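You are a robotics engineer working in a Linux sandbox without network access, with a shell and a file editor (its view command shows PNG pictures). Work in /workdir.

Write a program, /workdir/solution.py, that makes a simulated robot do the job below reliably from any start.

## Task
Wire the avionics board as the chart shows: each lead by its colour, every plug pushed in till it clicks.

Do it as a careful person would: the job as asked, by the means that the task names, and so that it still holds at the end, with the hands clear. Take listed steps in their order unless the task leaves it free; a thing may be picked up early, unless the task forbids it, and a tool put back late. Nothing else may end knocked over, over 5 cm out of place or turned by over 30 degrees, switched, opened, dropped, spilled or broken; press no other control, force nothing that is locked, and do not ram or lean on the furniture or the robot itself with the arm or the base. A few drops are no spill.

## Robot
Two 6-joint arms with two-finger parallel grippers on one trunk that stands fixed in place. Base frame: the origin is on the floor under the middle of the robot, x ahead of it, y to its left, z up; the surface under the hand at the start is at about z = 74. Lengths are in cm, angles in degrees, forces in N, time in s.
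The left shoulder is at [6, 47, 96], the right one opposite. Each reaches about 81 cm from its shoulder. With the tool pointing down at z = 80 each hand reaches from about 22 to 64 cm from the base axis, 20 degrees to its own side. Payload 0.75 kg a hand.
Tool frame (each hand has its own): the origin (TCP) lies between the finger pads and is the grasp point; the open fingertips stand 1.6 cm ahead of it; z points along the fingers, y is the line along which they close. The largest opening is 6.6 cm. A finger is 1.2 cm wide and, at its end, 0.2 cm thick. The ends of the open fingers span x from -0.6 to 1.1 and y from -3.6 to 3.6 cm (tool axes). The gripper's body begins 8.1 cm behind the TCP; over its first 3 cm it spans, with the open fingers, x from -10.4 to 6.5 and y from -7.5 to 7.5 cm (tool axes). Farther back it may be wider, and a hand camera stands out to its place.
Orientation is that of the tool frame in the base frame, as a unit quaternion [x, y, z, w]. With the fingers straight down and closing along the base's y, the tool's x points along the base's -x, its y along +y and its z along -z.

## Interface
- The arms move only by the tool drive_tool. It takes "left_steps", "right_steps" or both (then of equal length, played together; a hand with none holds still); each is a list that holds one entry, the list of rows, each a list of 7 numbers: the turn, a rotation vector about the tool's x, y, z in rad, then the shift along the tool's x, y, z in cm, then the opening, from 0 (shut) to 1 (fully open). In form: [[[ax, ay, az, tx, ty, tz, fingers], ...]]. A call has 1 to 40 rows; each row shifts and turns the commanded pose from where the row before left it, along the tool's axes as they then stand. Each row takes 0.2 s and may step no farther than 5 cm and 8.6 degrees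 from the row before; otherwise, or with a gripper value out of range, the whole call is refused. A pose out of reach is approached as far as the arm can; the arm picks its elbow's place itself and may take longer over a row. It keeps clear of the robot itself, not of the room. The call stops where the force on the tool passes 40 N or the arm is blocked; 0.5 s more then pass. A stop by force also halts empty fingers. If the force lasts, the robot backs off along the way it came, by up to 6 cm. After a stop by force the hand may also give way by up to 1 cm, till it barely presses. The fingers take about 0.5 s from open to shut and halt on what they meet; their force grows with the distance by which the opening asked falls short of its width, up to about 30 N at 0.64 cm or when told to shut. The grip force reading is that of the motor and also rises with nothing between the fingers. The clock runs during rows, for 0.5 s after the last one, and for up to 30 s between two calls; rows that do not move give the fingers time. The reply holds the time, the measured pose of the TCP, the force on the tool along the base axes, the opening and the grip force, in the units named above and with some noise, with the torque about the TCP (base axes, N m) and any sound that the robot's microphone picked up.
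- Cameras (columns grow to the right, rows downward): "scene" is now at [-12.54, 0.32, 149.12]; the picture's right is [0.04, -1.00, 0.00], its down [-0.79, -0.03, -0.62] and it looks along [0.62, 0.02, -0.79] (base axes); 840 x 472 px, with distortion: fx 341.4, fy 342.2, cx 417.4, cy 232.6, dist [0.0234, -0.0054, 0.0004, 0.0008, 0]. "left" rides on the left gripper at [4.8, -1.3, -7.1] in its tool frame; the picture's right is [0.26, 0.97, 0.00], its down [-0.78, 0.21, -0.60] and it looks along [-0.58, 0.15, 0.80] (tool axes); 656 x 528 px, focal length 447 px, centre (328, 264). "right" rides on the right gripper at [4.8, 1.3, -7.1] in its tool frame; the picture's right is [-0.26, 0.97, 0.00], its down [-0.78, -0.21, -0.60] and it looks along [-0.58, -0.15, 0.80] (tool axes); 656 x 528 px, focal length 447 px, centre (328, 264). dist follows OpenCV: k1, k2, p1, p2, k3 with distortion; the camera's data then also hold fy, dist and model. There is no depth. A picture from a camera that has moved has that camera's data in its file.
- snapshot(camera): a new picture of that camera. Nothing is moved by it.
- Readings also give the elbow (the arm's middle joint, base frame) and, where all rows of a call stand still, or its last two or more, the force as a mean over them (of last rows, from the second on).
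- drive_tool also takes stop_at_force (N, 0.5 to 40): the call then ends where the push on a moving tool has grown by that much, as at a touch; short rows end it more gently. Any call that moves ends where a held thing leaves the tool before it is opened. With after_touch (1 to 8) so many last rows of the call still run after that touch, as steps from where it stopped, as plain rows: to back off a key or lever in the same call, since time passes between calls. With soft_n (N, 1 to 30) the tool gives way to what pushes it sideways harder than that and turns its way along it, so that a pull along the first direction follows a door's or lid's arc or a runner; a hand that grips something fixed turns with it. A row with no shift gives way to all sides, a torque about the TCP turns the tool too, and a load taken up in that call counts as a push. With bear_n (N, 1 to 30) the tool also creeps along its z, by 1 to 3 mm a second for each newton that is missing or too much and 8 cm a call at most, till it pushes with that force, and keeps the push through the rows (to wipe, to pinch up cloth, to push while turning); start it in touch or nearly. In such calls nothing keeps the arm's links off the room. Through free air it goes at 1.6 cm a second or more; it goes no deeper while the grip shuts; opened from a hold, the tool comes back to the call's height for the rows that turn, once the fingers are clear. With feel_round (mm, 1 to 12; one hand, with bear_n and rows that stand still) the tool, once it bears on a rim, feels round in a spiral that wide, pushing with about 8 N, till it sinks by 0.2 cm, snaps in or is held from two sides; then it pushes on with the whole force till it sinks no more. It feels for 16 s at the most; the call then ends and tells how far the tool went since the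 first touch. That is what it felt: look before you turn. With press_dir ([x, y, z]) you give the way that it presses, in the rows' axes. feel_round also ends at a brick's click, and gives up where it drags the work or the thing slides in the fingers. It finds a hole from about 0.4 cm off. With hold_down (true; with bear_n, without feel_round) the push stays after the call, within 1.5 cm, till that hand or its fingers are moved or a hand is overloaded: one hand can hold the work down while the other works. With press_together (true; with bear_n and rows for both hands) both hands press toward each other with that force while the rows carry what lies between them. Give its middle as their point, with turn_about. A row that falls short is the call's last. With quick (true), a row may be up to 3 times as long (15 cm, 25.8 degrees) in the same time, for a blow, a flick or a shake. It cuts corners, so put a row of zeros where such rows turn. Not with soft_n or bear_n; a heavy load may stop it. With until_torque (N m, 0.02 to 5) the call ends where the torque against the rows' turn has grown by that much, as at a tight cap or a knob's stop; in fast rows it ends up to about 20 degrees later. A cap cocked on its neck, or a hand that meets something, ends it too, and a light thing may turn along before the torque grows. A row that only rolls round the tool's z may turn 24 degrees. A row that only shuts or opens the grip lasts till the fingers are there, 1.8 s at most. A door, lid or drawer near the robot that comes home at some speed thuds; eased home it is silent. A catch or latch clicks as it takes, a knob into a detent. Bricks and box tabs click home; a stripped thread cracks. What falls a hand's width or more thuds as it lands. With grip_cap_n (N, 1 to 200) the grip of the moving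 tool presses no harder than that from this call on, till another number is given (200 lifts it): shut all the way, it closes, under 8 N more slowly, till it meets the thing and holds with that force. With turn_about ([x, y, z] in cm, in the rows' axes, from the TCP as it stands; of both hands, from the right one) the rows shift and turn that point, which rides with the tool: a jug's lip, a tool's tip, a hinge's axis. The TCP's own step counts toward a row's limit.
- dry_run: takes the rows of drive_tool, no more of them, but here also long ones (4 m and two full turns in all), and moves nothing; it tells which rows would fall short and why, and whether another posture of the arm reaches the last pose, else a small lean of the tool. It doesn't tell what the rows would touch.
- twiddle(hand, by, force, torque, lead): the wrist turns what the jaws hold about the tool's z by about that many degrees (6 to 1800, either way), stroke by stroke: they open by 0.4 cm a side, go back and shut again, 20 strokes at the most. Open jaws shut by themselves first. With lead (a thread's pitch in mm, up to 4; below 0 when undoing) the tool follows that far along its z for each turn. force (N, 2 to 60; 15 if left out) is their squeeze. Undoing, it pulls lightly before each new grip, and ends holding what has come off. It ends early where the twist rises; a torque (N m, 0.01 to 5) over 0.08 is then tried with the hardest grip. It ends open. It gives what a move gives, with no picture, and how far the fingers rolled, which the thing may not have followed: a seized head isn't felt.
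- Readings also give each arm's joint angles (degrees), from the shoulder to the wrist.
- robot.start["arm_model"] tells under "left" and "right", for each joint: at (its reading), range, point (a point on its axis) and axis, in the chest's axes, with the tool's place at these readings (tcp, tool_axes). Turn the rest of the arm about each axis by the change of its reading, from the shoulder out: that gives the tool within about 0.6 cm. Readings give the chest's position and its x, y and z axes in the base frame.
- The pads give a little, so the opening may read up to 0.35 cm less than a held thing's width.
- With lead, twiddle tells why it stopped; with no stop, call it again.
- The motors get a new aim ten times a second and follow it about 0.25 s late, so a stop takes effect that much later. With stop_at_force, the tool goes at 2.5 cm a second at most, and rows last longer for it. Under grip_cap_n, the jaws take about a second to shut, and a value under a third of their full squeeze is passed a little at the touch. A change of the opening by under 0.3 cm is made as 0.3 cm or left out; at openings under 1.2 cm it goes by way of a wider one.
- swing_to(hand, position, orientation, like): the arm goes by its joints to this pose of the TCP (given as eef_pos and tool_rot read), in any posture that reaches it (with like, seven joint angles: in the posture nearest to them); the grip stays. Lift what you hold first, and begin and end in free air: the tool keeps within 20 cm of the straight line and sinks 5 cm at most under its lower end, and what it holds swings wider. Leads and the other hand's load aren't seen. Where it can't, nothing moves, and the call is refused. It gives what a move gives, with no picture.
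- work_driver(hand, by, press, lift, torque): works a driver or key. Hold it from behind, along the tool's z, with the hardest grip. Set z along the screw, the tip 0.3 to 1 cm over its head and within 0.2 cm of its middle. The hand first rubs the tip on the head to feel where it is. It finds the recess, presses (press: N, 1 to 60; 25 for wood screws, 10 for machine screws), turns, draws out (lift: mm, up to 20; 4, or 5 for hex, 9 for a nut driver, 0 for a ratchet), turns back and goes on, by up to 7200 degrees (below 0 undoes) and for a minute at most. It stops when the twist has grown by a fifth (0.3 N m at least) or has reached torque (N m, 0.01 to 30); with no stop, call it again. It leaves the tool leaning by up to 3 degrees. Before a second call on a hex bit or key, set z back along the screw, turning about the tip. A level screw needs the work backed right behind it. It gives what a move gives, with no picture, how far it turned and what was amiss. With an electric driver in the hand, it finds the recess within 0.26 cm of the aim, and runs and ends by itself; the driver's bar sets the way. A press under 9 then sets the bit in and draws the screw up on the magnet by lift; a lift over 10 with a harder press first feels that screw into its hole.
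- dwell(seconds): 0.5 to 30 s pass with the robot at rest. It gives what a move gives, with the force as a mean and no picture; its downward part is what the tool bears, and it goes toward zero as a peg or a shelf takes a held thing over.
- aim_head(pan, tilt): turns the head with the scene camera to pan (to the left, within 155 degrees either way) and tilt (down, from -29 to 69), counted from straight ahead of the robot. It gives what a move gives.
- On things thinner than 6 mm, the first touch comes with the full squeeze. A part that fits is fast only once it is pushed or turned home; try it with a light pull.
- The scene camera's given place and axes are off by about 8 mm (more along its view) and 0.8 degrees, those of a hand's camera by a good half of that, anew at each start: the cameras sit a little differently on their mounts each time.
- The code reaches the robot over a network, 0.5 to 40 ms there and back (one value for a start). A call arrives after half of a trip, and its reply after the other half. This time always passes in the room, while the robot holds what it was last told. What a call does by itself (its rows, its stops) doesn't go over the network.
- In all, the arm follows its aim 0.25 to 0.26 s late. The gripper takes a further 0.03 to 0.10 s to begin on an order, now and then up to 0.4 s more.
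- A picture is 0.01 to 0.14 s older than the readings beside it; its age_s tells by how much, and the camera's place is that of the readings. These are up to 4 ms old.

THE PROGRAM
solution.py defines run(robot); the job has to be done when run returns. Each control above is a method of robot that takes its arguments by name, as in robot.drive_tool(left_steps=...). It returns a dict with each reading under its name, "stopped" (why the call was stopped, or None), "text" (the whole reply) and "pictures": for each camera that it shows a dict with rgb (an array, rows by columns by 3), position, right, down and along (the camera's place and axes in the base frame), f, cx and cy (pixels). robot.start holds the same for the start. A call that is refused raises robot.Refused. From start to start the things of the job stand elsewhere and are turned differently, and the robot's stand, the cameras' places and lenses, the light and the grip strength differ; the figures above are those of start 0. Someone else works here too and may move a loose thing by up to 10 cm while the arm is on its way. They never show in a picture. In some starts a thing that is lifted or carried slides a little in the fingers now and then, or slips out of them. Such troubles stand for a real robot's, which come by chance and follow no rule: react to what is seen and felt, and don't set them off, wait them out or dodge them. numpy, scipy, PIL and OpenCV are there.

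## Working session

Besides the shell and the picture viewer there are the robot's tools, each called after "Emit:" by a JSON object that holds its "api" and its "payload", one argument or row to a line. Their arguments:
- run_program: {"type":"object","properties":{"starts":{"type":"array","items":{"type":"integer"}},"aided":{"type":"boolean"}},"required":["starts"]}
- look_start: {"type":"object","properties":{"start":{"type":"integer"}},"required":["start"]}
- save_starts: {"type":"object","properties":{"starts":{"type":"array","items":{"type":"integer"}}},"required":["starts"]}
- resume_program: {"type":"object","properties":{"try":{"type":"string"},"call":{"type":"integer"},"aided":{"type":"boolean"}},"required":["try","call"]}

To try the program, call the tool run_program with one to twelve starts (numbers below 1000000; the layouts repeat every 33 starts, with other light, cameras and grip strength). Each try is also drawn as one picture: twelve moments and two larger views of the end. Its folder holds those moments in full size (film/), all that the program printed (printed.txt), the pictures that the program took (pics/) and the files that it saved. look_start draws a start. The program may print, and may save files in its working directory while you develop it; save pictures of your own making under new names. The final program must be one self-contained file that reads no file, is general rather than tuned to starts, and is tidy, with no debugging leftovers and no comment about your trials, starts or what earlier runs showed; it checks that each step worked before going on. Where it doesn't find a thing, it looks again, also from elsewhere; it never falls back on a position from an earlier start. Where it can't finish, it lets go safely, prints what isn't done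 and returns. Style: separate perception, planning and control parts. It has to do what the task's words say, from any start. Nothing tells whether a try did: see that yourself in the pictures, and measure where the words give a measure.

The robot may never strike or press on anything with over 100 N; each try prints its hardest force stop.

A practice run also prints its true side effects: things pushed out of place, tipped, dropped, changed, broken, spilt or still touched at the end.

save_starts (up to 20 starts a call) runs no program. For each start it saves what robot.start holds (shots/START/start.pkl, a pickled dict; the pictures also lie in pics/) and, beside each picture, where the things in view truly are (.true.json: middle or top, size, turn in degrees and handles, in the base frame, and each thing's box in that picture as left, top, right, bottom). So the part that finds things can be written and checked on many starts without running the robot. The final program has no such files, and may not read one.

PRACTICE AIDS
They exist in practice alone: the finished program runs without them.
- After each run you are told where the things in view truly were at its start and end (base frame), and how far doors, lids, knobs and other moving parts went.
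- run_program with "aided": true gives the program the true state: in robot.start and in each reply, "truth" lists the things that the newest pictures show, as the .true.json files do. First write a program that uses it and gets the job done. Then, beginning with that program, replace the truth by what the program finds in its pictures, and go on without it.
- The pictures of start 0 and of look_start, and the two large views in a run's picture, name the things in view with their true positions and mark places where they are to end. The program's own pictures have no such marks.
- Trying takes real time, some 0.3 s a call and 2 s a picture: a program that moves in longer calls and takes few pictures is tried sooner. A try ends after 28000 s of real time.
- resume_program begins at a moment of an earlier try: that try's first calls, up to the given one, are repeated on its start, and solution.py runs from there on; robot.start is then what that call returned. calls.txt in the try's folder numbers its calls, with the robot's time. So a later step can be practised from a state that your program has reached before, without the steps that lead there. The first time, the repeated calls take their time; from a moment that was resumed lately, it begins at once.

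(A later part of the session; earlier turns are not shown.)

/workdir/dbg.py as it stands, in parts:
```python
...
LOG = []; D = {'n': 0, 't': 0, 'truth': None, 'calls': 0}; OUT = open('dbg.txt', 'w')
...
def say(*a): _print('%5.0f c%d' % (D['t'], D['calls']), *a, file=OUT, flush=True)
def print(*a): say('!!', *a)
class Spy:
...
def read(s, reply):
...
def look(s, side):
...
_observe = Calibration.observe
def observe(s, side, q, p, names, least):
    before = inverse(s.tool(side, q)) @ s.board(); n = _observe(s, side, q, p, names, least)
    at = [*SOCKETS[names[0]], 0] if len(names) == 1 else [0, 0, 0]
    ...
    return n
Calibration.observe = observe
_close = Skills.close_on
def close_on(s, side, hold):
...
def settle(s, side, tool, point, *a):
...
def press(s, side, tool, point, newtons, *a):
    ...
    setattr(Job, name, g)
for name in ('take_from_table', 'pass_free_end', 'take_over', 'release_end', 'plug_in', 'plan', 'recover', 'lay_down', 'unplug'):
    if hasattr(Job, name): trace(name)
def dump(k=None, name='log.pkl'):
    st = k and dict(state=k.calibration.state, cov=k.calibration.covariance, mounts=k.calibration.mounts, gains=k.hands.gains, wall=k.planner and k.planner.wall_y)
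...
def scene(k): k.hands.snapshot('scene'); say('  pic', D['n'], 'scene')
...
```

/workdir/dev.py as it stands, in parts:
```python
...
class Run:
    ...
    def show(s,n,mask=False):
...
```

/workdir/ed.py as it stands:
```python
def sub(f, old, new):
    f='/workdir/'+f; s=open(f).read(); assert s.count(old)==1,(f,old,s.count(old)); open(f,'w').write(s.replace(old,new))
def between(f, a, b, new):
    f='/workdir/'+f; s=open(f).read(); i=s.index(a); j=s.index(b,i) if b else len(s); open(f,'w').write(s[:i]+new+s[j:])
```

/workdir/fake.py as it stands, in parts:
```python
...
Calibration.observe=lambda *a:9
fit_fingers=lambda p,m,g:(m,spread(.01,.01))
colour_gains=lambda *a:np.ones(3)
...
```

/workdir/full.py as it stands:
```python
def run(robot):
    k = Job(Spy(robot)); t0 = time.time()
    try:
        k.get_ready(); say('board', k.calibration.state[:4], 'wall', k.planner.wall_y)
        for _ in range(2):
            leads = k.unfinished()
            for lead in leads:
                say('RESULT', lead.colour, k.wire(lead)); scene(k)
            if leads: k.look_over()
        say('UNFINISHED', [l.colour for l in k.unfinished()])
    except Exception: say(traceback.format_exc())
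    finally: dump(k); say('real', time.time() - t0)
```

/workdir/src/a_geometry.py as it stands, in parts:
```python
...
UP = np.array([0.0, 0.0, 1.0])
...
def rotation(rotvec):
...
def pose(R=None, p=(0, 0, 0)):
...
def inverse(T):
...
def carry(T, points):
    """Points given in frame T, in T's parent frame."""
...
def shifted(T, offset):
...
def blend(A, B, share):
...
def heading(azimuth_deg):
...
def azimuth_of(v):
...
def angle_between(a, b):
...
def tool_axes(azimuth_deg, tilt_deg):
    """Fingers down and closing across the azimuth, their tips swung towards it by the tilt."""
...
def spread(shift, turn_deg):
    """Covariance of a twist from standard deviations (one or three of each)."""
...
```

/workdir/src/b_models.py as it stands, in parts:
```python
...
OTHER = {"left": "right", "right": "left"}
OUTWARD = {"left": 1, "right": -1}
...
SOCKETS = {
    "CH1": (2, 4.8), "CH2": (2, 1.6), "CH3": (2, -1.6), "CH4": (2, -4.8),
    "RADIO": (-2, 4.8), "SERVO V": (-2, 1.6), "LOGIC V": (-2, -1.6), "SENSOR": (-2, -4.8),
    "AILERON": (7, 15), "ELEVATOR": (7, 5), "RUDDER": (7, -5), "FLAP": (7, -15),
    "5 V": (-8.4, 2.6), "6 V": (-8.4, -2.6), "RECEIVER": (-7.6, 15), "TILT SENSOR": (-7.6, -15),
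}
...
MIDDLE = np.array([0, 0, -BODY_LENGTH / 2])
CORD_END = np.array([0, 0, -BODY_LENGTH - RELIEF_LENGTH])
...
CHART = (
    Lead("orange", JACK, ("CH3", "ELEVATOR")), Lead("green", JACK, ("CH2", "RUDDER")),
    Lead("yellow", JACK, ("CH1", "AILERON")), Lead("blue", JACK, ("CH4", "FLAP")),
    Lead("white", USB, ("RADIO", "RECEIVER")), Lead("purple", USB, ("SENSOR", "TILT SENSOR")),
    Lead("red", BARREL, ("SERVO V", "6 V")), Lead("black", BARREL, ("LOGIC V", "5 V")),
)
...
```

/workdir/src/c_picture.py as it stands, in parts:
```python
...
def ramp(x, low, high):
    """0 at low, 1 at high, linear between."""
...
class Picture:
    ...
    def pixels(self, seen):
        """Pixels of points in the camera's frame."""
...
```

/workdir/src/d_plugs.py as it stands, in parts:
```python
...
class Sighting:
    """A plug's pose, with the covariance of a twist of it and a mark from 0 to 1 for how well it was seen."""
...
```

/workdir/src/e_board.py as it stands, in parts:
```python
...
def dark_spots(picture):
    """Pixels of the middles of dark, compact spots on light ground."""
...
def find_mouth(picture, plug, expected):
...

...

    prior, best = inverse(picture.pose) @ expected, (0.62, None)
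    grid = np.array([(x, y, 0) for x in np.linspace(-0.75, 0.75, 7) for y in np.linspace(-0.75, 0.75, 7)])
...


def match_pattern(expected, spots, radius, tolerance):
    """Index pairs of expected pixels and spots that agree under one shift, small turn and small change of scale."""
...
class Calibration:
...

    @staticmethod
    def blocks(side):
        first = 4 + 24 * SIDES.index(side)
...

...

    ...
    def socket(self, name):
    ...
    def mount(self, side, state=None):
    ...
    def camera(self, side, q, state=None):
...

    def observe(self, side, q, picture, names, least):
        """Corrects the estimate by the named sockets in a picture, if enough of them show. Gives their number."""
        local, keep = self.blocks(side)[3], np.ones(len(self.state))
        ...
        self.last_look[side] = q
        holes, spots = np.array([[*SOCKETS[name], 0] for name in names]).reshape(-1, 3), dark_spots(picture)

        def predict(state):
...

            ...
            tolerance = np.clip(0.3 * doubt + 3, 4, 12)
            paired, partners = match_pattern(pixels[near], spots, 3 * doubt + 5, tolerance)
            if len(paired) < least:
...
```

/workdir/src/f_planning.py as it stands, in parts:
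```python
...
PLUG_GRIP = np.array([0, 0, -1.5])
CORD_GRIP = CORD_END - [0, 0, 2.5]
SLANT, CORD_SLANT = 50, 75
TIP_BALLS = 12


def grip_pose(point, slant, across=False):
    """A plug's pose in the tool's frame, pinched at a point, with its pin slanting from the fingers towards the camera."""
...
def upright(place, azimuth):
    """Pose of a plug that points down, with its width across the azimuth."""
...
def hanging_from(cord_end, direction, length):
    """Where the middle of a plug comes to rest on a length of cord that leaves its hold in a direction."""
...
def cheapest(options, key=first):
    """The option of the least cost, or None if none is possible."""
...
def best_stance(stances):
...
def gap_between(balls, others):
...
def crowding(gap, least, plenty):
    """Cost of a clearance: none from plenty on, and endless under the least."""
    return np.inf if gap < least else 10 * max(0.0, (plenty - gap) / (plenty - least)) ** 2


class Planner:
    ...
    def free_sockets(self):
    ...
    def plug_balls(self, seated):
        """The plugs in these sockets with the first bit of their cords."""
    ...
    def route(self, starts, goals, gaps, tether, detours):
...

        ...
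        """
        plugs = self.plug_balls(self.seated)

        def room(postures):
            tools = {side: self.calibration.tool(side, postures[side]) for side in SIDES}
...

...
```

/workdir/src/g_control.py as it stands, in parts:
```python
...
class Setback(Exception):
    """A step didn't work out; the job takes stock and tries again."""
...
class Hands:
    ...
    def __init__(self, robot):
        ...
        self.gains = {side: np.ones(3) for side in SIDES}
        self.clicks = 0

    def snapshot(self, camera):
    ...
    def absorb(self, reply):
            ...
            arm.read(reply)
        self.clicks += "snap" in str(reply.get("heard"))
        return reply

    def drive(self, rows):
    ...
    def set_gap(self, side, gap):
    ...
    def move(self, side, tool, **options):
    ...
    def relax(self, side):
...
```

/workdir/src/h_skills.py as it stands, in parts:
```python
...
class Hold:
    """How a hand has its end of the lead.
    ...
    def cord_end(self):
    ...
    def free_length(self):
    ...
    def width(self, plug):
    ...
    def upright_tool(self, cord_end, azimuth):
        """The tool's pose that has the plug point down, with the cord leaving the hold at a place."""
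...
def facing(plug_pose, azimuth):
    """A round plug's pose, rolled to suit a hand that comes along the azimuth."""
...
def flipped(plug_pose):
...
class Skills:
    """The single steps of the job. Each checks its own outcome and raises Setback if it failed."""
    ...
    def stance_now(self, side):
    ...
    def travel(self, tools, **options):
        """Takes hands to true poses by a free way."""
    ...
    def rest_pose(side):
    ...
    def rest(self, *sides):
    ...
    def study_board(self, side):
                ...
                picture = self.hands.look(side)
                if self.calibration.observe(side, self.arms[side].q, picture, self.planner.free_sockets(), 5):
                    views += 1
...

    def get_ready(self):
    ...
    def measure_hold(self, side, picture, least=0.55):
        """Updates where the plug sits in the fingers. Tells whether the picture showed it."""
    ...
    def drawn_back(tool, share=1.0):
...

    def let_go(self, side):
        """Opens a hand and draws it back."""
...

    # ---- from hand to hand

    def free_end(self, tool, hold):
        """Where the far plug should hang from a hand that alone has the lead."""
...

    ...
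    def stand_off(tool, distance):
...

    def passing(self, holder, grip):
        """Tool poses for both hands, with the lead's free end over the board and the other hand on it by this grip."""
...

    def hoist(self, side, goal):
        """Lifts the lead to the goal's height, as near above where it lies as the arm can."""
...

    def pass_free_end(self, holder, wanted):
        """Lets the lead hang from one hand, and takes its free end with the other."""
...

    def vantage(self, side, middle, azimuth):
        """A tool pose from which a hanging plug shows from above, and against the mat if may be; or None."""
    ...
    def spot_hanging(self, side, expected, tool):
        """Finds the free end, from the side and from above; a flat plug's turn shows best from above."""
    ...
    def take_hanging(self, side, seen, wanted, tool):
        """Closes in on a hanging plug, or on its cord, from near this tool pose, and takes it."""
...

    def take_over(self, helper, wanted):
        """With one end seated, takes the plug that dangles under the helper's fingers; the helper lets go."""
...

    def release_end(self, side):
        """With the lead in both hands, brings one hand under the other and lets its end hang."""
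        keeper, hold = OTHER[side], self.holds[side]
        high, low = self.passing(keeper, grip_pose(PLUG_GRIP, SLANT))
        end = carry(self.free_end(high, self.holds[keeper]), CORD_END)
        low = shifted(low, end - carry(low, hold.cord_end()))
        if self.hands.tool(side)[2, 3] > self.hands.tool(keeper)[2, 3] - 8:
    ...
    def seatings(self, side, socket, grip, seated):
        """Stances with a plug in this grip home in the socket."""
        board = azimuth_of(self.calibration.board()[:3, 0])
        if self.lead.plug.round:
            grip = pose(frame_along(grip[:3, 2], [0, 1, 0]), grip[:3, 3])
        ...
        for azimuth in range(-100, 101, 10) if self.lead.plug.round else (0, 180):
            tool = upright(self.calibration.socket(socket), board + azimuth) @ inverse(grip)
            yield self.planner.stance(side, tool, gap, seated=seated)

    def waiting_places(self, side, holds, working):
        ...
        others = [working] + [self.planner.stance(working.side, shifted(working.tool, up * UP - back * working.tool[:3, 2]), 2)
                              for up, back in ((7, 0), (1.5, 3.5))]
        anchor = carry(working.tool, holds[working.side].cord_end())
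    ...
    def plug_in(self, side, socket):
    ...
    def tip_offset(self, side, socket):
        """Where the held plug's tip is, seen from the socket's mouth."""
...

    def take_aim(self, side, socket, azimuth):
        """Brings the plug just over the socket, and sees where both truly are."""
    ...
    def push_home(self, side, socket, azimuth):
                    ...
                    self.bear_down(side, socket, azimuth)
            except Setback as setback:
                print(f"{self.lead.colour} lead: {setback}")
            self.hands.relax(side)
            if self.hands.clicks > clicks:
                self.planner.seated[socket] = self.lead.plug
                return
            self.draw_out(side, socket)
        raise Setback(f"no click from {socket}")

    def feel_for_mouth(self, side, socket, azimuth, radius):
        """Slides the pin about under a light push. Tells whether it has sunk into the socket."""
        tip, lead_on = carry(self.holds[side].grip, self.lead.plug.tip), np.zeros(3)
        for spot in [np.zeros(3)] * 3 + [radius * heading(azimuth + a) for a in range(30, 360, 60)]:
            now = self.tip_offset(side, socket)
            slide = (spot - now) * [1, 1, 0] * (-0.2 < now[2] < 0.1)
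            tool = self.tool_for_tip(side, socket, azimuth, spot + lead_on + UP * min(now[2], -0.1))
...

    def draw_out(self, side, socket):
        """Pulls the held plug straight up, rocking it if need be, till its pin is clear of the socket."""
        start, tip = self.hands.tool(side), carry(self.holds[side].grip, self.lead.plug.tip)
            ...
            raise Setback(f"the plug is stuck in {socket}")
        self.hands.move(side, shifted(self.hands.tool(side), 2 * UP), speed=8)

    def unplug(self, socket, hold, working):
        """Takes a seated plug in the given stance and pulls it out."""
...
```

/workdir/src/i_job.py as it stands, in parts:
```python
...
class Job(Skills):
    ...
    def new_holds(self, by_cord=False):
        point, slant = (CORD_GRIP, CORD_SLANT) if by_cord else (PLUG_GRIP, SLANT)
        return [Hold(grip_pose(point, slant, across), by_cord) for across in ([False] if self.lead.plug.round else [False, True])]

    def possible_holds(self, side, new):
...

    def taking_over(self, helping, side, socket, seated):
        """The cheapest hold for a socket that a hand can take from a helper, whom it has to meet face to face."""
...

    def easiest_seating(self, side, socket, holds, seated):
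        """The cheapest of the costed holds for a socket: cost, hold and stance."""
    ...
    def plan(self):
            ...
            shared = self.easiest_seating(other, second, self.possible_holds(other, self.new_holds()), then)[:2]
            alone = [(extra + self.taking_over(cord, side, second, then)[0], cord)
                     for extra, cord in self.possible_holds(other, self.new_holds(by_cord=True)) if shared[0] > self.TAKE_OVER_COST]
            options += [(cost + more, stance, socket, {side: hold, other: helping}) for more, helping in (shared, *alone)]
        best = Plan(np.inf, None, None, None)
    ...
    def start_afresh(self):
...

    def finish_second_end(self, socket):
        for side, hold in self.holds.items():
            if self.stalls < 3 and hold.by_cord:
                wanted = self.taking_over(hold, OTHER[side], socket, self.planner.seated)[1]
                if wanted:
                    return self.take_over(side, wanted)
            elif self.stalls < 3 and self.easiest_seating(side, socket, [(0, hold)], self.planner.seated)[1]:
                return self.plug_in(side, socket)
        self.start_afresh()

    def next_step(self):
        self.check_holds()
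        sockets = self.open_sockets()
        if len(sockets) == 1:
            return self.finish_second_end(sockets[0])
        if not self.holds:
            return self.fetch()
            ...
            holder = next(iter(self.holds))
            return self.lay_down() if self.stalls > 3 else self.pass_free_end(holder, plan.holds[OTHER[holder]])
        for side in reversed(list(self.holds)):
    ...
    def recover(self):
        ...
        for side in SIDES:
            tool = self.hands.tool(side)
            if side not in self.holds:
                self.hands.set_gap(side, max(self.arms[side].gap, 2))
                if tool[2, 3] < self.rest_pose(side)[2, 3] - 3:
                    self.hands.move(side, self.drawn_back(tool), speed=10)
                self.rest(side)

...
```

```bash
cd /workdir && cp -r src src_v4 && cat > e1.py <<'E'
from ed import *
# ---- calibration takes the spots
sub('src/e_board.py','''    def observe(self, side, q, picture, names, least):
        """Corrects the estimate by the named sockets in a picture, if enough of them show. Gives their number."""''',
'''    def observe(self, side, q, picture, names, spots, least):
        """Corrects the estimate by the spots in a picture that are named sockets, if there are enough. Gives their number."""''')
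sub('src/e_board.py','''        holes, spots = np.array([[*SOCKETS[name], 0] for name in names]).reshape(-1, 3), dark_spots(picture)
''','''        holes = np.array([[*SOCKETS[name], 0] for name in names]).reshape(-1, 3)
''')
sub('src/e_board.py','''match_pattern(pixels[near], spots, 3 * doubt + 5, tolerance)''','''match_pattern(pixels[near], spots, 3 * doubt + 5 if len(holes) > 1 else np.inf, tolerance)''')
sub('src/e_board.py','prior, best = inverse(picture.pose) @ expected, (0.62, None)','prior, best = inverse(picture.pose) @ expected, (0.58, None)')
sub('src/h_skills.py','picture, self.planner.free_sockets(), 5):','picture, self.planner.free_sockets(), dark_spots(picture), 5):')

# ---- planning
sub('src/f_planning.py','''    return np.inf if gap < least else 10 * max(0.0, (plenty - gap) / (plenty - least)) ** 2
''','''    lack = max(0.0, (plenty - gap) / (plenty - least))
    return np.inf if lack > 1 else 10 * lack ** 2 + 20 * lack ** 10


class MouthSearch:
    """Where a socket's mouth may lie beside the aim, along the camera's line of sight and across it."""
    CATCH, HEIGHT_PER_DEPTH = 0.13, -0.6

    def __init__(self, azimuth, doubt):
        self.axes = np.array([heading(azimuth), heading(azimuth + 90)])
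        self.places = np.array(list(product(np.linspace(-0.6, 0.6, 25), repeat=2)))
        self.odds, self.touched = (1 + np.sum((self.places / doubt) ** 2, 1) / 5) ** -3.5, False

    def caught(self, places):
        """The chance that a pin set down at each of these places slips into a mouth at each place."""
        return np.exp(-(np.linalg.norm(places[..., None, :] - self.places, axis=-1) / self.CATCH) ** 3)

    def best(self):
        return self.places[np.argmax(self.caught(self.places) @ self.odds)] @ self.axes

    def missed(self, offset):
        """Takes in where the pin came to stand. A top that is higher than it looked is also nearer to the camera."""
        self.odds *= 1 - 0.85 * self.caught(self.axes @ offset)
        if not self.touched:
            self.odds *= 0.2 + np.exp(-((offset[2] - self.HEIGHT_PER_DEPTH * self.places[:, 0]) / 0.1) ** 2)
        self.touched = True
''')
sub('src/f_planning.py','''        plugs = self.plug_balls(self.seated)

''','''        plugs = np.vstack([self.plug_balls(self.seated) + [0, 0, rise, 0] for rise in (0, CORD_ARCH)])

''')
sub('src/f_planning.py','TIP_BALLS = 12\n','TIP_BALLS = 12\nCORD_ARCH = 1.5\n')
sub('src/g_control.py','        self.clicks = 0\n','        self.clicks = self.pops = 0\n')
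sub('src/g_control.py','''        self.clicks += "snap" in str(reply.get("heard"))
''','''        self.clicks += "snap" in str(reply.get("heard"))
        self.pops += "pop" in str(reply.get("heard"))
''')

# ---- letting go
between('src/h_skills.py','    def let_go(self, side):','    # ---- from hand to hand','''    def back_off(self, side):
        """Draws an empty hand back along its fingers, so that cords slip off them, till it is over those on the board."""
        tool, other = self.drawn_back(self.hands.tool(side)), self.stance_now(OTHER[side])
        self.hands.move(side, tool, speed=10)
        if tool[2, 3] < self.calibration.board()[2, 3] + 9:
            ways = [shifted(tool, up * UP - back * tool[:3, 2]) for up, back in ((3, 4.5), (4.5, 2.5), (6, 0))]
            best = cheapest((self.planner.stance(side, way, 2, [other]).cost + 4 * k, way) for k, way in enumerate(ways))
            if best:
                self.hands.move(side, best[1], speed=12)

    def let_go(self, side):
        hold = self.holds.pop(side)
        self.hands.set_gap(side, hold.width(self.lead.plug) + (2 if hold.by_cord else 0.8))
        self.back_off(side)

''')

# ---- hand to hand
between('src/h_skills.py','    def free_end(self, tool, hold):','    @staticmethod\n    def stand_off','''    def loose_plug(self, tool, hold):
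        """Where the plug should hang that is neither held nor seated: the far one, or the one under a hold on the cord."""
        plug = tool @ hold.grip
        middle = carry(plug, MIDDLE) if self.anchors() else hanging_from(carry(tool, hold.cord_end()), -plug[:3, 2], hold.free_length())
        return upright(middle + UP * MIDDLE[2], azimuth_of(plug[:3, 1]) - 90 + hold.twist)

    def hanging_grasps(self, side, plug_pose, wanted, others, azimuths):
        """Stances in which a hand would have a hanging plug by the wanted hold."""
        any_side = self.lead.plug.round or wanted.by_cord
        for plug in [facing(plug_pose, a) for a in azimuths] if any_side else [plug_pose, flipped(plug_pose)]:
            tool = plug @ inverse(wanted.grip)
            stance = self.planner.stance(side, tool, 4, others)
            if stance.cost < np.inf:
                stance.cost += self.planner.stance(side, self.stand_off(tool, 8), 4, others).cost / 2
            yield stance

''')
between('src/h_skills.py','    def passing(self, holder, grip):','    def hoist(','''    def offering_poses(self, holder):
        """Tool poses that have the loose plug hang over the board."""
        hold, board, anchors = self.holds[holder], self.calibration.board()[:3, 3], self.anchors()
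        if anchors:
            for bearing, (radius, height), azimuth in product(range(90, 271, 30), ((9, 10), (5, 12)), range(20, 121, 20)):
                yield hold.upright_tool(anchors[0] + radius * heading(bearing) + height * UP, -azimuth * OUTWARD[holder])
        else:
            for back, aside, azimuth in product((4, 9), (-5, 2, 9), range(-20, 101, 20)):
                axes = pose(tool_axes(-azimuth * OUTWARD[holder], 30))
                place = np.array([max(30, board[0] - back), board[1] + aside, board[2] + 15])
                yield shifted(axes, place - carry(self.loose_plug(axes, hold), MIDDLE))

    def meeting(self, holder, wanted):
        """Tool poses for the hand that has the lead, and for the other on the loose plug by one of the costed holds."""
        hold, taker, options = self.holds[holder], OTHER[holder], []
        azimuths = -OUTWARD[taker] * np.arange(0, 101, 20)
        for tool in self.offering_poses(holder):
            stance = self.planner.stance(holder, tool, 1.2)
            if stance.cost < 15:
                cord = np.reshape([(*place, 0) for end in self.anchors() for place in np.linspace(end, tool[:3, 3], 8)[:6]], (-1, 4))
                options += [(cost + stance.cost + grasp.cost + 2 * ramp(gap_between(grasp.balls, cord), 3, -1), tool, grasp.tool)
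                            for cost, new in wanted
                            for grasp in self.hanging_grasps(taker, self.loose_plug(tool, hold), new, [stance], azimuths)
                            if grasp.cost < np.inf]
        best = cheapest(options)
        if best is None:
            raise Setback("no place to pass the lead")
        return best[1:]

''')
between('src/h_skills.py','    def pass_free_end(self, holder, wanted):','    def vantage(','''    def pass_loose_plug(self, holder, wanted):
        """Lets the loose plug hang from one hand, and takes it with the other by one of the costed holds."""
        taker, hold = OTHER[holder], self.holds[holder]
        for _ in range(3):
            high, low = self.meeting(holder, wanted)
            if self.hands.tool(holder)[2, 3] < high[2, 3] - 8:
                self.hoist(holder, high)
            self.travel({holder: high}, speed=20, smooth=True)
            foreseen = self.loose_plug(self.hands.tool(holder), hold)
            doubt = spread(0.9, (8, 8, 50)) if self.anchors() else spread((1.3, 1.3, 0.8), (5, 5, 30))
            seen = self.spot_hanging(taker, Sighting(foreseen, doubt), low)
            if not self.lead.plug.round:
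                hold.twist += (azimuth_of(seen.pose[:3, 1]) - azimuth_of(foreseen[:3, 1]) + 90) % 180 - 90
            stances = [(cost, new, self.grasp_for(taker, seen, new, low, (0, -20, 20))) for cost, new in wanted]
            best = cheapest((cost + stance.cost, new, stance.tool) for cost, new, stance in stances if stance)
            if best and best[0] < min(map(first, wanted)) + 20:
                return self.take_hanging(taker, seen, *best[1:])
            self.rest(taker)
        raise Setback("the plug hangs out of reach")

    def grasp_for(self, side, seen, wanted, tool, turns=(0,)):
        """The best stance for taking a hanging plug; a round one from about where this tool pose is."""
        azimuths = azimuth_of(tool[:3, 2]) + np.array(turns)
        straight = upright(seen.middle + UP * MIDDLE[2], azimuth_of(seen.pose[:3, 1]) - 90)
        options = [replace(stance, cost=stance.cost + 0.3 * angle_between(plug[:3, 2], seen.pose[:3, 2])
                           + 0.03 * angle_between(stance.tool[:3, 2], tool[:3, 2]))
                   for plug in (seen.pose, blend(seen.pose, straight, 0.5))
                   for stance in self.hanging_grasps(side, plug, wanted, [self.stance_now(OTHER[side])], azimuths)]
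        return best_stance(options)

''')
between('src/h_skills.py','    def take_over(self, helper, wanted):','    def release_end(','')
sub('src/h_skills.py','''        high, low = self.passing(keeper, grip_pose(PLUG_GRIP, SLANT))
        end = carry(self.free_end(high, self.holds[keeper]), CORD_END)
''','''        high, low = self.meeting(keeper, [(0, Hold(grip_pose(CORD_GRIP, SLANT), by_cord=True))])
        end = carry(self.loose_plug(high, self.holds[keeper]), CORD_END)
''')

# ---- seating
sub('src/h_skills.py','''        """Stances with a plug in this grip home in the socket."""
        board = azimuth_of(self.calibration.board()[:3, 0])
''','''        """Stances with a plug in this grip home in the socket. It costs if other plugs would hide that from the camera."""
        board, mouth = azimuth_of(self.calibration.board()[:3, 0]), self.calibration.socket(socket)
''')
sub('src/h_skills.py','''            tool = upright(self.calibration.socket(socket), board + azimuth) @ inverse(grip)
            yield self.planner.stance(side, tool, gap, seated=seated)
''','''            stance = self.planner.stance(side, upright(mouth, board + azimuth) @ inverse(grip), gap, seated=seated)
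            eye = (stance.tool @ self.calibration.mount(side))[:3, 3] + 2 * UP
            sight = np.column_stack([np.linspace(mouth, eye, 16), np.zeros(16)])
            yield replace(stance, cost=stance.cost + 6 * ramp(gap_between(sight, self.planner.plug_balls(seated)), 0.8, 0))
''')
sub('src/h_skills.py','for up, back in ((7, 0), (1.5, 3.5))]','for up, back in ((7, 0), (1.5, 3.5), (4.5, 8))]')
between('src/h_skills.py','    def take_aim(self, side, socket, azimuth):','    def draw_out(','''    def sight_socket(self, side, socket, picture):
        """Corrects the arm's calibration by a socket's mouth. Tells whether the picture showed it."""
        mouth = find_mouth(picture, self.lead.plug, self.calibration.board() @ pose(None, [*SOCKETS[socket], 0]))
        return mouth is not None and self.calibration.observe(side, self.arms[side].q, picture, [socket], mouth[None], 1) > 0

    def take_aim(self, side, socket, azimuth):
        """Brings the plug just over the socket, and sees where both truly are. Tells whether the socket showed."""
        plug, plug_shown, socket_shown = self.lead.plug, False, False
        for height, aside in ((0.9, 0), (1.6, 1.0), (1.6, -1.0), (5, 0), (9, 0)):
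            if plug_shown and (socket_shown or height > 2):
                break
            self.hands.move(side, self.tool_for_tip(side, socket, azimuth, height * UP + aside * heading(azimuth + 90)), speed=10)
            picture = self.hands.look(side)
            plug_shown = plug_shown or self.measure_hold(side, picture, 0.75 if height < 2 else 0.55)
            socket_shown = socket_shown or (height < 2 and self.sight_socket(side, socket, picture))
        if not plug_shown:
            raise Setback("the plug is not to be seen in the fingers")
        if self.planner.stance(side, self.tool_for_tip(side, socket, azimuth, 0.3 * UP - plug.tip), plug.width).cost == np.inf:
            raise Setback("the plug has shifted in the fingers")
        if np.linalg.norm(self.tip_offset(side, socket) - 0.9 * UP) > 0.8:
            self.hands.move(side, self.tool_for_tip(side, socket, azimuth, 0.9 * UP), speed=10)
        return socket_shown

    def push_home(self, side, socket, azimuth):
        """From above the socket: pushes the plug in till it clicks."""
        clicks = self.hands.clicks
        for doubt in (1.0, 1.4, 1.8):
            search = MouthSearch(azimuth, doubt * np.array((0.14, 0.08) if self.take_aim(side, socket, azimuth) else (0.2, 0.2)))
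            try:
                if self.feel_for_mouth(side, socket, azimuth, search):
                    self.bear_down(side, socket, azimuth, clicks)
            except Setback as setback:
                print(f"{self.lead.colour} lead: {setback}")
            self.hands.relax(side)
            if self.hands.clicks > clicks:
                self.planner.seated[socket] = self.lead.plug
                return
            self.draw_out(side, socket)
        raise Setback(f"no click from {socket}")

    def feel_for_mouth(self, side, socket, azimuth, search):
        """Sets the pin down where the mouth is likeliest to be, again and again. Tells whether it has sunk in."""
        tip, drift = carry(self.holds[side].grip, self.lead.plug.tip), np.zeros(3)
        for _ in range(6):
            aim, touches = search.best() - drift, []
            self.hands.settle(side, self.tool_for_tip(side, socket, azimuth, aim + 0.3 * UP), tip, 0.12)
            for newtons in (6, 12):
                place = touches[-1] if touches else aim - 0.1 * UP
                self.hands.press(side, self.tool_for_tip(side, socket, azimuth, place), tip, -newtons * UP)
                touches.append(self.tip_offset(side, socket))
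                if touches[-1][2] < max(-0.33, min(-0.1, touches[0][2] - 0.12)):
                    return True
            search.missed(touches[-1])
            drift += 0.5 * (touches[0] - aim - drift) * [1, 1, 0]
            self.draw_out(side, socket, 0.6)
        return False

    def bear_down(self, side, socket, azimuth, clicks):
        """With the pin in the socket: pushes harder and harder, easing any push from the side, and rocks a plug that jams."""
        plug, sideways = self.lead.plug, np.zeros(3)
        tip, entry = carry(self.holds[side].grip, plug.tip), self.tip_offset(side, socket) * [1, 1, 0]
        steps = [(11, 0, 0), (15, 0, 0), (20, 0, 0), (20, 0, 0), (22, 2, 0), (22, -2, 0), (22, 0, 2.5), (22, 0, -2.5),
                 (26, 3.5, 0), (26, -3.5, 0), (28, 0, 0)]
        for newtons, lean, nod in steps:
            offset = entry + self.tip_offset(side, socket) * UP
            pivot = pose(None, self.calibration.socket(socket) + offset)
            rock = pose(rotation(np.radians(lean) * heading(azimuth) + np.radians(nod) * heading(azimuth + 90)))
            tool = pivot @ rock @ inverse(pivot) @ self.tool_for_tip(side, socket, azimuth, offset)
            self.hands.press(side, tool, tip, sideways - newtons * UP)
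            now, felt = self.tip_offset(side, socket), self.arms[side].wrench[:3] * [1, 1, 0]
            if self.hands.clicks > clicks:
                if now[2] < 0.07 - plug.pin_length or lean or nod:
                    return
            elif np.linalg.norm(now[:2] - entry[:2]) > 0.45 or (nod and now[2] > -0.3):
                raise Setback(f"the plug doesn't go into {socket}")
            sideways = np.clip(sideways + 0.7 * felt * ramp(np.linalg.norm(felt), 4, 8), -12, 12)

''')
sub('src/h_skills.py','''    def draw_out(self, side, socket):
        """Pulls the held plug straight up, rocking it if need be, till its pin is clear of the socket."""''','''    def draw_out(self, side, socket, height=2.0):
        """Pulls the held plug straight up, rocking it if need be, till its tip is at a height over the socket."""''')
sub('src/h_skills.py','''        self.hands.move(side, shifted(self.hands.tool(side), 2 * UP), speed=8)

    def unplug''','''        self.hands.move(side, shifted(self.hands.tool(side), max(0.2, height - self.tip_offset(side, socket)[2]) * UP), speed=8)

    def unplug''')

# ---- job
sub('src/i_job.py','''        point, slant = (CORD_GRIP, CORD_SLANT) if by_cord else (PLUG_GRIP, SLANT)
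        return [Hold(grip_pose(point, slant, across), by_cord) for across in ([False] if self.lead.plug.round else [False, True])]
''','''        if by_cord:
            return [Hold(grip_pose(CORD_GRIP, CORD_SLANT), by_cord)]
        return [Hold(grip_pose(PLUG_GRIP, SLANT, across)) for across in ([False] if self.lead.plug.round else [False, True])]
''')
between('src/i_job.py','    def taking_over(','    def easiest_seating(','''    def fitting_holds(self, side, socket, seated):
        """The new holds with which a hand can get at a socket, each with its cost."""
        options = [self.easiest_seating(side, socket, [(0, new)], seated)[:2] for new in self.new_holds()]
        return [option for option in options if option[0] < np.inf]

''')
sub('src/i_job.py','''            alone = [(extra + self.taking_over(cord, side, second, then)[0], cord)
                     for extra, cord in self.possible_holds(other, self.new_holds(by_cord=True)) if shared[0] > self.TAKE_OVER_COST]
''','''            again = self.fitting_holds(side, second, then) if shared[0] > self.TAKE_OVER_COST else []
            alone = [(self.TAKE_OVER_COST + more + extra, cord)
                     for more, _ in again for extra, cord in self.possible_holds(other, self.new_holds(by_cord=True))]
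''')
between('src/i_job.py','    def finish_second_end(','    def next_step(','''    def finish_second_end(self, socket):
        """With one end seated. A hand that has only the cord passes the plug under its fingers to the other."""
        for side, hold in self.holds.items():
            if hold.by_cord and OTHER[side] in self.holds:
                self.let_go(side)
                return self.rest(side)
        for side, hold in self.holds.items():
            if self.stalls < 3 and hold.by_cord:
                wanted = self.fitting_holds(OTHER[side], socket, self.planner.seated)
                if wanted:
                    return self.pass_loose_plug(side, wanted)
            elif self.stalls < 3 and self.easiest_seating(side, socket, [(0, hold)], self.planner.seated)[1]:
                return self.plug_in(side, socket)
        self.start_afresh()

''')
sub('src/i_job.py','self.pass_free_end(holder, plan.holds[OTHER[holder]])','self.pass_loose_plug(holder, [(0, plan.holds[OTHER[holder]])])')
sub('src/i_job.py','''                if tool[2, 3] < self.rest_pose(side)[2, 3] - 3:
                    self.hands.move(side, self.drawn_back(tool), speed=10)
''','''                if self.hands.tool(side)[2, 3] < self.rest_pose(side)[2, 3] - 3:
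                    self.back_off(side)
''')
sub('src/i_job.py','''            tool = self.hands.tool(side)
            if side not in self.holds:''','''            if side not in self.holds:''')
sub('src/i_job.py','''        except Setback as setback:
            print(f"Looking the board over: {setback}")
''','''        except Setback as setback:
            print(f"Looking the board over: {setback}")

    def wire_all(self):
        """Takes the leads in their order. One that is heard to come out is put right at once, one that fails at the end."""
        failures = dict.fromkeys(CHART, 0)
        for _ in range(2 * len(CHART)):
            leads = [lead for lead in self.unfinished() if failures[lead] < 2]
            if not leads:
                return
            lead, pops = min(leads, key=failures.get), self.hands.pops
            failures[lead] += not self.wire(lead)
            if self.hands.pops > pops or len(leads) == 1:
                self.look_over()
''')
sub('src/i_job.py','''    for _ in range(2):
        leads = job.unfinished()
        for lead in leads:
            job.wire(lead)
        if leads:
            job.look_over()
    for lead in job.unfinished():
        print(f"Not''','''    job.wire_all()
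    for lead in job.unfinished():
        print(f"Not''')

# ---- debugging
sub('dbg.py','''def observe(s, side, q, p, names, least):
    before = inverse(s.tool(side, q)) @ s.board(); n = _observe(s, side, q, p, names, least)''','''def observe(s, side, q, p, names, spots, least):
    before = inverse(s.tool(side, q)) @ s.board(); n = _observe(s, side, q, p, names, spots, least)''')
sub('dbg.py','_close = Skills.close_on','''_mouth = find_mouth
def find_mouth(p, plug, E):
    m = _mouth(p, plug, E); LOG.append(('mouth', p.n, E, m))
    if m is None: say('  pic', p.n, 'NO mouth')
    return m
_close = Skills.close_on''')
sub('dbg.py',"'pass_free_end', 'take_over', ","'pass_loose_plug', 'take_hanging', 'look_over', ")
sub('dbg.py',"def dump(","""_wire = Job.wire
def wire(s, lead):
    ok = _wire(s, lead); say('RESULT', lead.colour, ok); scene(s); return ok
Job.wire = wire
def dump(""")
open('full.py','w').write('''def run(robot):
    k = Job(Spy(robot)); t0 = time.time()
    try:
        k.get_ready(); say('board', k.calibration.state[:4], 'wall', k.planner.wall_y)
        k.wire_all()
        say('UNFINISHED', [l.colour for l in k.unfinished()])
    except Exception: say(traceback.format_exc())
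    finally: dump(k); say('real', time.time() - t0)
''')
sub('fake.py','fit_fingers=lambda','find_mouth=lambda *a:np.zeros(2)\nfit_fingers=lambda')
E
python e1.py && ./build.sh dbg.py full.py && (python fake.py full.py 1 & python fake.py full.py 0; wait) && grep -E "PLUG_IN|plan |!!|RESULT|Error|settled" fake/1.txt | cut -c1-120 | head -70
```

```text
   43 c42   plan 1.6 right CH3 {'right': 'plug', 'left': 'plug'}
   58 c54   plan 1.4 right CH3 {'right': 'plug', 'left': 'plug'}
   58 c54 PLUG_IN orange right CH3
   66 c59   settled 1 [ 0. -0.  0.] az -0 q [ 55.  50.  74. -65.  44. 100.]
   75 c66 PLUG_IN orange left ELEVATOR
   80 c70   settled 1 [-0.03  0.03 -0.05] az -10 q [ 51.  55.  64. -60.  35.  84.]
   89 c77 RESULT orange True
   95 c87   plan 1.8 left CH2 {'left': 'plug', 'right': 'plug'}
  111 c100   plan 1.3 left CH2 {'left': 'plug', 'right': 'plug'}
  111 c100 PLUG_IN green left CH2
  117 c104   settled 1 [0. 0. 0.] az -80 q [ 38.  53.  67.  63.  36. -88.]
  126 c111 PLUG_IN green right RUDDER
  129 c115   settled 1 [ 0. -0.  0.] az 10 q [ 47.  47.  80. -73.  29.  96.]
  138 c122 RESULT green True
  145 c132   plan 3.6 right CH1 {'right': 'plug', 'left': 'plug'}
  159 c144   plan 3.8 right CH1 {'right': 'plug', 'left': 'plug'}
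  159 c144 PLUG_IN yellow right CH1
  167 c149   settled 1 [ 0. -0.  0.] az 10 q [ 57.  56.  62. -60.  41.  87.]
  176 c156 PLUG_IN yellow left AILERON
  182 c160   settled 1 [ 0.  0. -0.] az -0 q [ 46.  45.  84. -74.  35. 104.]
  190 c167 RESULT yellow True
  197 c177   plan 15.9 right CH4 {'right': 'plug', 'left': 'cord'}
  212 c188   plan 14.4 right CH4 {'right': 'plug', 'left': 'cord'}
  212 c188 PLUG_IN blue right CH4
  219 c192   settled 1 [-0.04 -0.02 -0.04] az 70 q [  31.   42.   91.   82.   29. -109.]
  247 c214 PLUG_IN blue right FLAP
  253 c218   settled 1 [ 0. -0.  0.] az -20 q [ 44.  46.  82. -66.  49. 110.]
  262 c225 RESULT blue True
  269 c235   plan 1.3 right RADIO {'right': 'across', 'left': 'plug'}
  285 c248   plan 1.3 right RADIO {'right': 'across', 'left': 'plug'}
  285 c248 PLUG_IN white right RADIO
  293 c252   settled 1 [-0.  0. -0.] az 90 q [ 39.  53.  70.  64.  41. -96.]
  302 c259 PLUG_IN white left RECEIVER
  305 c263   settled 1 [-0.02  0.04 -0.03] az -0 q [ 61.  34. 109. -82.  43. 129.]
  314 c270 RESULT white True
  320 c280   plan 15.9 right SENSOR {'right': 'plug', 'left': 'cord'}
  335 c291   plan 14.3 right TILT SENSOR {'right': 'plug', 'left': 'cord'}
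  335 c291 PLUG_IN purple right TILT SENSOR
  340 c295   settled 1 [-0.01  0.01 -0.01] az 0 q [ 57.  29. 121. -93.  40. 139.]
  364 c317 PLUG_IN purple right SENSOR
  370 c321   settled 1 [-0.02 -0.04 -0.04] az -0 q [ 57.  43.  90. -74.  42. 113.]
  378 c328 RESULT purple True
  385 c338   plan 2.4 left 6 V {'left': 'plug', 'right': 'plug'}
  401 c351   plan 2.4 left 6 V {'left': 'plug', 'right': 'plug'}
  401 c351 PLUG_IN red left 6 V
  405 c355   settled 1 [0. 0. 0.] az -100 q [ 45.  52.  71.  64.  45. -99.]
  414 c362 PLUG_IN red right SERVO V
  420 c366   settled 1 [ 0. -0.  0.] az 0 q [ 61.  51.  72. -64.  49. 103.]
  429 c373 RESULT red True
  436 c383   plan 6.1 right LOGIC V {'right': 'plug', 'left': 'plug'}
  450 c395   plan 6.0 right LOGIC V {'right': 'plug', 'left': 'plug'}
  450 c395 PLUG_IN black right LOGIC V
  458 c400   settled 1 [ 0.05 -0.05  0.  ] az 10 q [ 57.  43.  89. -77.  35. 109.]
  467 c407 PLUG_IN black left 5 V
  472 c411   settled 1 [ 0.  0. -0.] az -20 q [ 65.  42.  92. -81.  33. 112.]
  481 c418 RESULT black True
  491 c427 !! cpu 61.123133420944214
```

```bash
cd /workdir && cat > t41.py <<'E'
exec(open('aims.py').read())
for d in sorted(glob.glob('runs/016_start*')):
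    cur=None; seq=[]
    for l in open(d+'/dbg.txt'):
        w=l.split()
        if len(w)>3 and w[2]=='PLUG_IN': cur=w[3]+' '+w[4][0]+' '+w[5][:4]; seq=[]
        elif ' settled ' in l: seq=[]
        elif ' press ' in l and cur:
            f=-float(re.search(r'press \[(.*?)\]',l).group(1).split()[2]); z=float(re.search(r'tip \[(.*?)\]',l).group(1).split()[2]); seq.append((f,z))
            if snap and cur.split()[0] in('white','purple'):
                k=max(i for i,s in enumerate(seq) if s[0]==6); print(d[14:],cur,'A' if float(w[-1])<1.2 else 'W','n',k+1,' '.join('%.0f:%.2f'%s for s in seq[:1]+seq[max(k,1):]))
        snap='heard: snap' in l
E
python t41.py
```

```text
0 white r RADI W n 2 6:-0.25 6:-0.37 10:-0.40 15:-0.91
0 white l RECE W n 9 6:0.01 6:-0.37 10:-0.39 15:-0.85
0 purple r TILT W n 5 6:-0.20 6:-0.38 10:-0.44 15:-0.47 20:-0.87
0 purple r TILT W n 3 6:-0.24 6:-0.39 10:-0.48 15:-0.91
0 purple r SENS W n 3 6:-0.25 6:-0.37 10:-0.45 15:-0.92
1 white r RADI A n 7 6:0.06 6:-0.38 10:-0.41 15:-0.84
1 white l RECE W n 5 6:-0.04 6:-0.37 10:-0.45 15:-0.97
1 purple r SENS A n 5 6:-0.19 6:-0.38 10:-0.44 15:-0.87
1 purple r TILT W n 5 6:-0.17 6:-0.40 10:-0.45 15:-0.80
10 white r RECE A n 6 6:-0.10 6:-0.37 10:-0.44 15:-0.75 20:-0.86
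10 white l RADI W n 2 6:-0.28 6:-0.36 10:-0.47 15:-0.96
10 purple r SENS W n 3 6:-0.23 6:-0.36 10:-0.45 15:-0.89
10 purple r TILT A n 3 6:-0.27 6:-0.37 10:-0.64 15:-0.83
11 white r RADI A n 5 6:-0.27 6:-0.39 10:-0.49 15:-0.92
11 white l RECE W n 9 6:-0.20 6:-0.36 10:-0.44 15:-0.85
11 purple r TILT W n 3 6:-0.27 6:-0.43 10:-0.50 15:-0.80 20:-0.99
11 purple r TILT W n 4 6:-0.25 6:-0.45 10:-0.52 15:-0.86
11 purple r TILT W n 5 6:-0.14 6:-0.40 10:-0.48 15:-0.61 20:-0.99
11 purple r TILT A n 5 6:-0.03 6:-0.38 10:-0.50 15:-0.95
11 purple r TILT W n 4 6:-0.18 6:-0.41 10:-0.49 15:-0.96
11 purple r SENS A n 5 6:-0.21 6:-0.39 10:-0.47 15:-0.92
17 white r RECE A n 5 6:-0.19 6:-0.37 10:-0.42 15:-0.91
17 white l RADI W n 2 6:0.23 6:-0.38
17 purple l SENS A n 6 6:-0.05 6:-0.41 10:-0.46 15:-0.98
17 purple r TILT W n 4 6:-0.16 6:-0.44 10:-0.54 15:-0.97
18 white r RADI W n 2 6:-0.30 6:-0.38 10:-0.50 15:-0.92
18 white l RECE W n 5 6:-0.20 6:-0.37 10:-0.45 15:-0.91
18 purple r SENS W n 5 6:-0.23 6:-0.37 10:-0.44 15:-0.51 20:-0.93
18 purple r TILT A n 6 6:-0.00 6:-0.40 10:-0.48 15:-0.85
2 white r RECE A n 7 6:-0.18 6:-0.36 10:-0.41 15:-0.89
2 white l RADI W n 4 6:-0.24 6:-0.37 10:-0.49 15:-0.97
2 purple r SENS W n 3 6:-0.21 6:-0.38 10:-0.42 15:-0.49 20:-0.89
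2 purple l TILT A n 7 6:0.03 6:-0.36 10:-0.43 15:-0.88
23 white r RADI W n 4 6:-0.20 6:-0.38 10:-0.47 15:-0.53 20:-0.96
23 white l RECE W n 4 6:-0.05 6:-0.36 10:-0.46 15:-0.87
23 purple r SENS W n 4 6:-0.07 6:-0.41 10:-0.50 15:-0.96
23 purple r TILT A n 3 6:-0.22 6:-0.42 10:-0.49 15:-0.84
4 white r RADI W n 4 6:-0.31 6:-0.44 10:-0.56 15:-1.00
4 purple l TILT A n 5 6:-0.32 6:-0.37 10:-0.48 15:-0.95
4 purple r SENS W n 2 6:-0.31 6:-0.45 10:-0.54 15:-1.00
6 white r RADI W n 6 6:-0.28 6:-0.41 10:-0.52 15:-0.96
6 white r RADI W n 2 6:-0.30 6:-0.39 10:-0.48 15:-0.93
6 purple l TILT A n 8 6:-0.06 6:-0.43 10:-0.49 15:-0.97
6 purple r SENS W n 5 6:-0.25 6:-0.37 10:-0.46 15:-0.88
8 white r RADI W n 4 6:-0.22 6:-0.37 10:-0.45 15:-0.50 20:-0.90
8 white r RADI W n 3 6:-0.24 6:-0.37 10:-0.44 15:-0.89
9 white r RADI W n 8 6:-0.18 6:-0.37 10:-0.44 15:-0.86
9 white r RADI W n 4 6:-0.04 6:-0.38 10:-0.47 15:-0.92
```

```bash
cd /workdir && cat > e2.py <<'E'
from ed import *
sub('src/h_skills.py','''            aim, touches = search.best() - drift, []
            self.hands.settle(side, self.tool_for_tip(side, socket, azimuth, aim + 0.3 * UP), tip, 0.12)
            for newtons in (6, 12):
                place = touches[-1] if touches else aim - 0.1 * UP
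                self.hands.press(side, self.tool_for_tip(side, socket, azimuth, place), tip, -newtons * UP)
                touches.append(self.tip_offset(side, socket))
                if touches[-1][2] < max(-0.33, min(-0.1, touches[0][2] - 0.12)):
                    return True
            search.missed(touches[-1])
            drift += 0.5 * (touches[0] - aim - drift) * [1, 1, 0]
''','''            aim = search.best() - drift
            self.hands.settle(side, self.tool_for_tip(side, socket, azimuth, aim + 0.3 * UP), tip, 0.12)
            self.hands.press(side, self.tool_for_tip(side, socket, azimuth, aim - 0.1 * UP), tip, -6 * UP)
            landed = self.tip_offset(side, socket)
            self.hands.press(side, self.tool_for_tip(side, socket, azimuth, landed), tip, -11 * UP)
            pushed = self.tip_offset(side, socket)
            if pushed[2] < np.clip(landed[2] - 0.1, -0.18, -0.05):
                return True
            search.missed(pushed)
            drift += 0.5 * (landed - aim - drift) * [1, 1, 0]
''')
sub('src/h_skills.py','steps = [(11, 0, 0), (15, 0, 0),','steps = [(12, 0, 0), (15, 0, 0),')
E
python e2.py && ./build.sh dbg.py full.py && (python fake.py full.py 4 & python fake.py full.py 9; wait) && for n in 0 4 9; do grep -E "PLUG_IN|!!|Error|settled|Trace" fake/$n.txt | awk '/PLUG_IN/{printf "%s:%s:%s", substr($4,1,2), substr($5,1,1), $6} /settled/{for(i=1;i<NF;i++) if($i=="az") printf "@%s ", $(i+1)} /!!|Error|Trace/{print}' ; done
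```

```text
or:r:CH3@-10 or:l:ELEVATOR@-20 gr:l:CH2@-70 gr:r:RUDDER@10 ye:r:CH1@10 ye:l:AILERON@0 bl:r:CH4@70 bl:r:FLAP@-20 wh:r:RADIO@0 wh:l:RECEIVER@-0 pu:r:TILT@0 pu:r:SENSOR@0 re:l:6@-90 re:r:SERVO@-0 bl:r:LOGIC@10 bl:l:5@-20   502 c428 !! cpu 55.40115737915039
or:r:ELEVATOR@-0 or:l:CH3@-90 gr:l:CH2@-90 gr:r:RUDDER@20 ye:r:CH1@-10 ye:l:AILERON@-10 bl:l:CH4@-10 bl:r:FLAP@-30 wh:r:RADIO@0 wh:l:RECEIVER@-180 pu:l:TILT@-90 pu:r:SENSOR@0 re:l:6@-100 re:r:SERVO@30 bl:r:LOGIC@10 bl:l:5@-90   485 c417 !! cpu 49.45103120803833
or:r:ELEVATOR@0 or:l:CH3@-90 gr:l:CH2@-90 gr:r:RUDDER@20 ye:r:CH1@-10 ye:l:AILERON@-10 bl:l:CH4@-20 bl:r:FLAP@-30 wh:r:RADIO@-0 wh:l:RECEIVER@-180 pu:l:TILT@-90 pu:r:SENSOR@0 re:l:6@-100 re:r:SERVO@30 bl:r:LOGIC@10 bl:l:5@-90   488 c418 !! cpu 50.38069200515747
```

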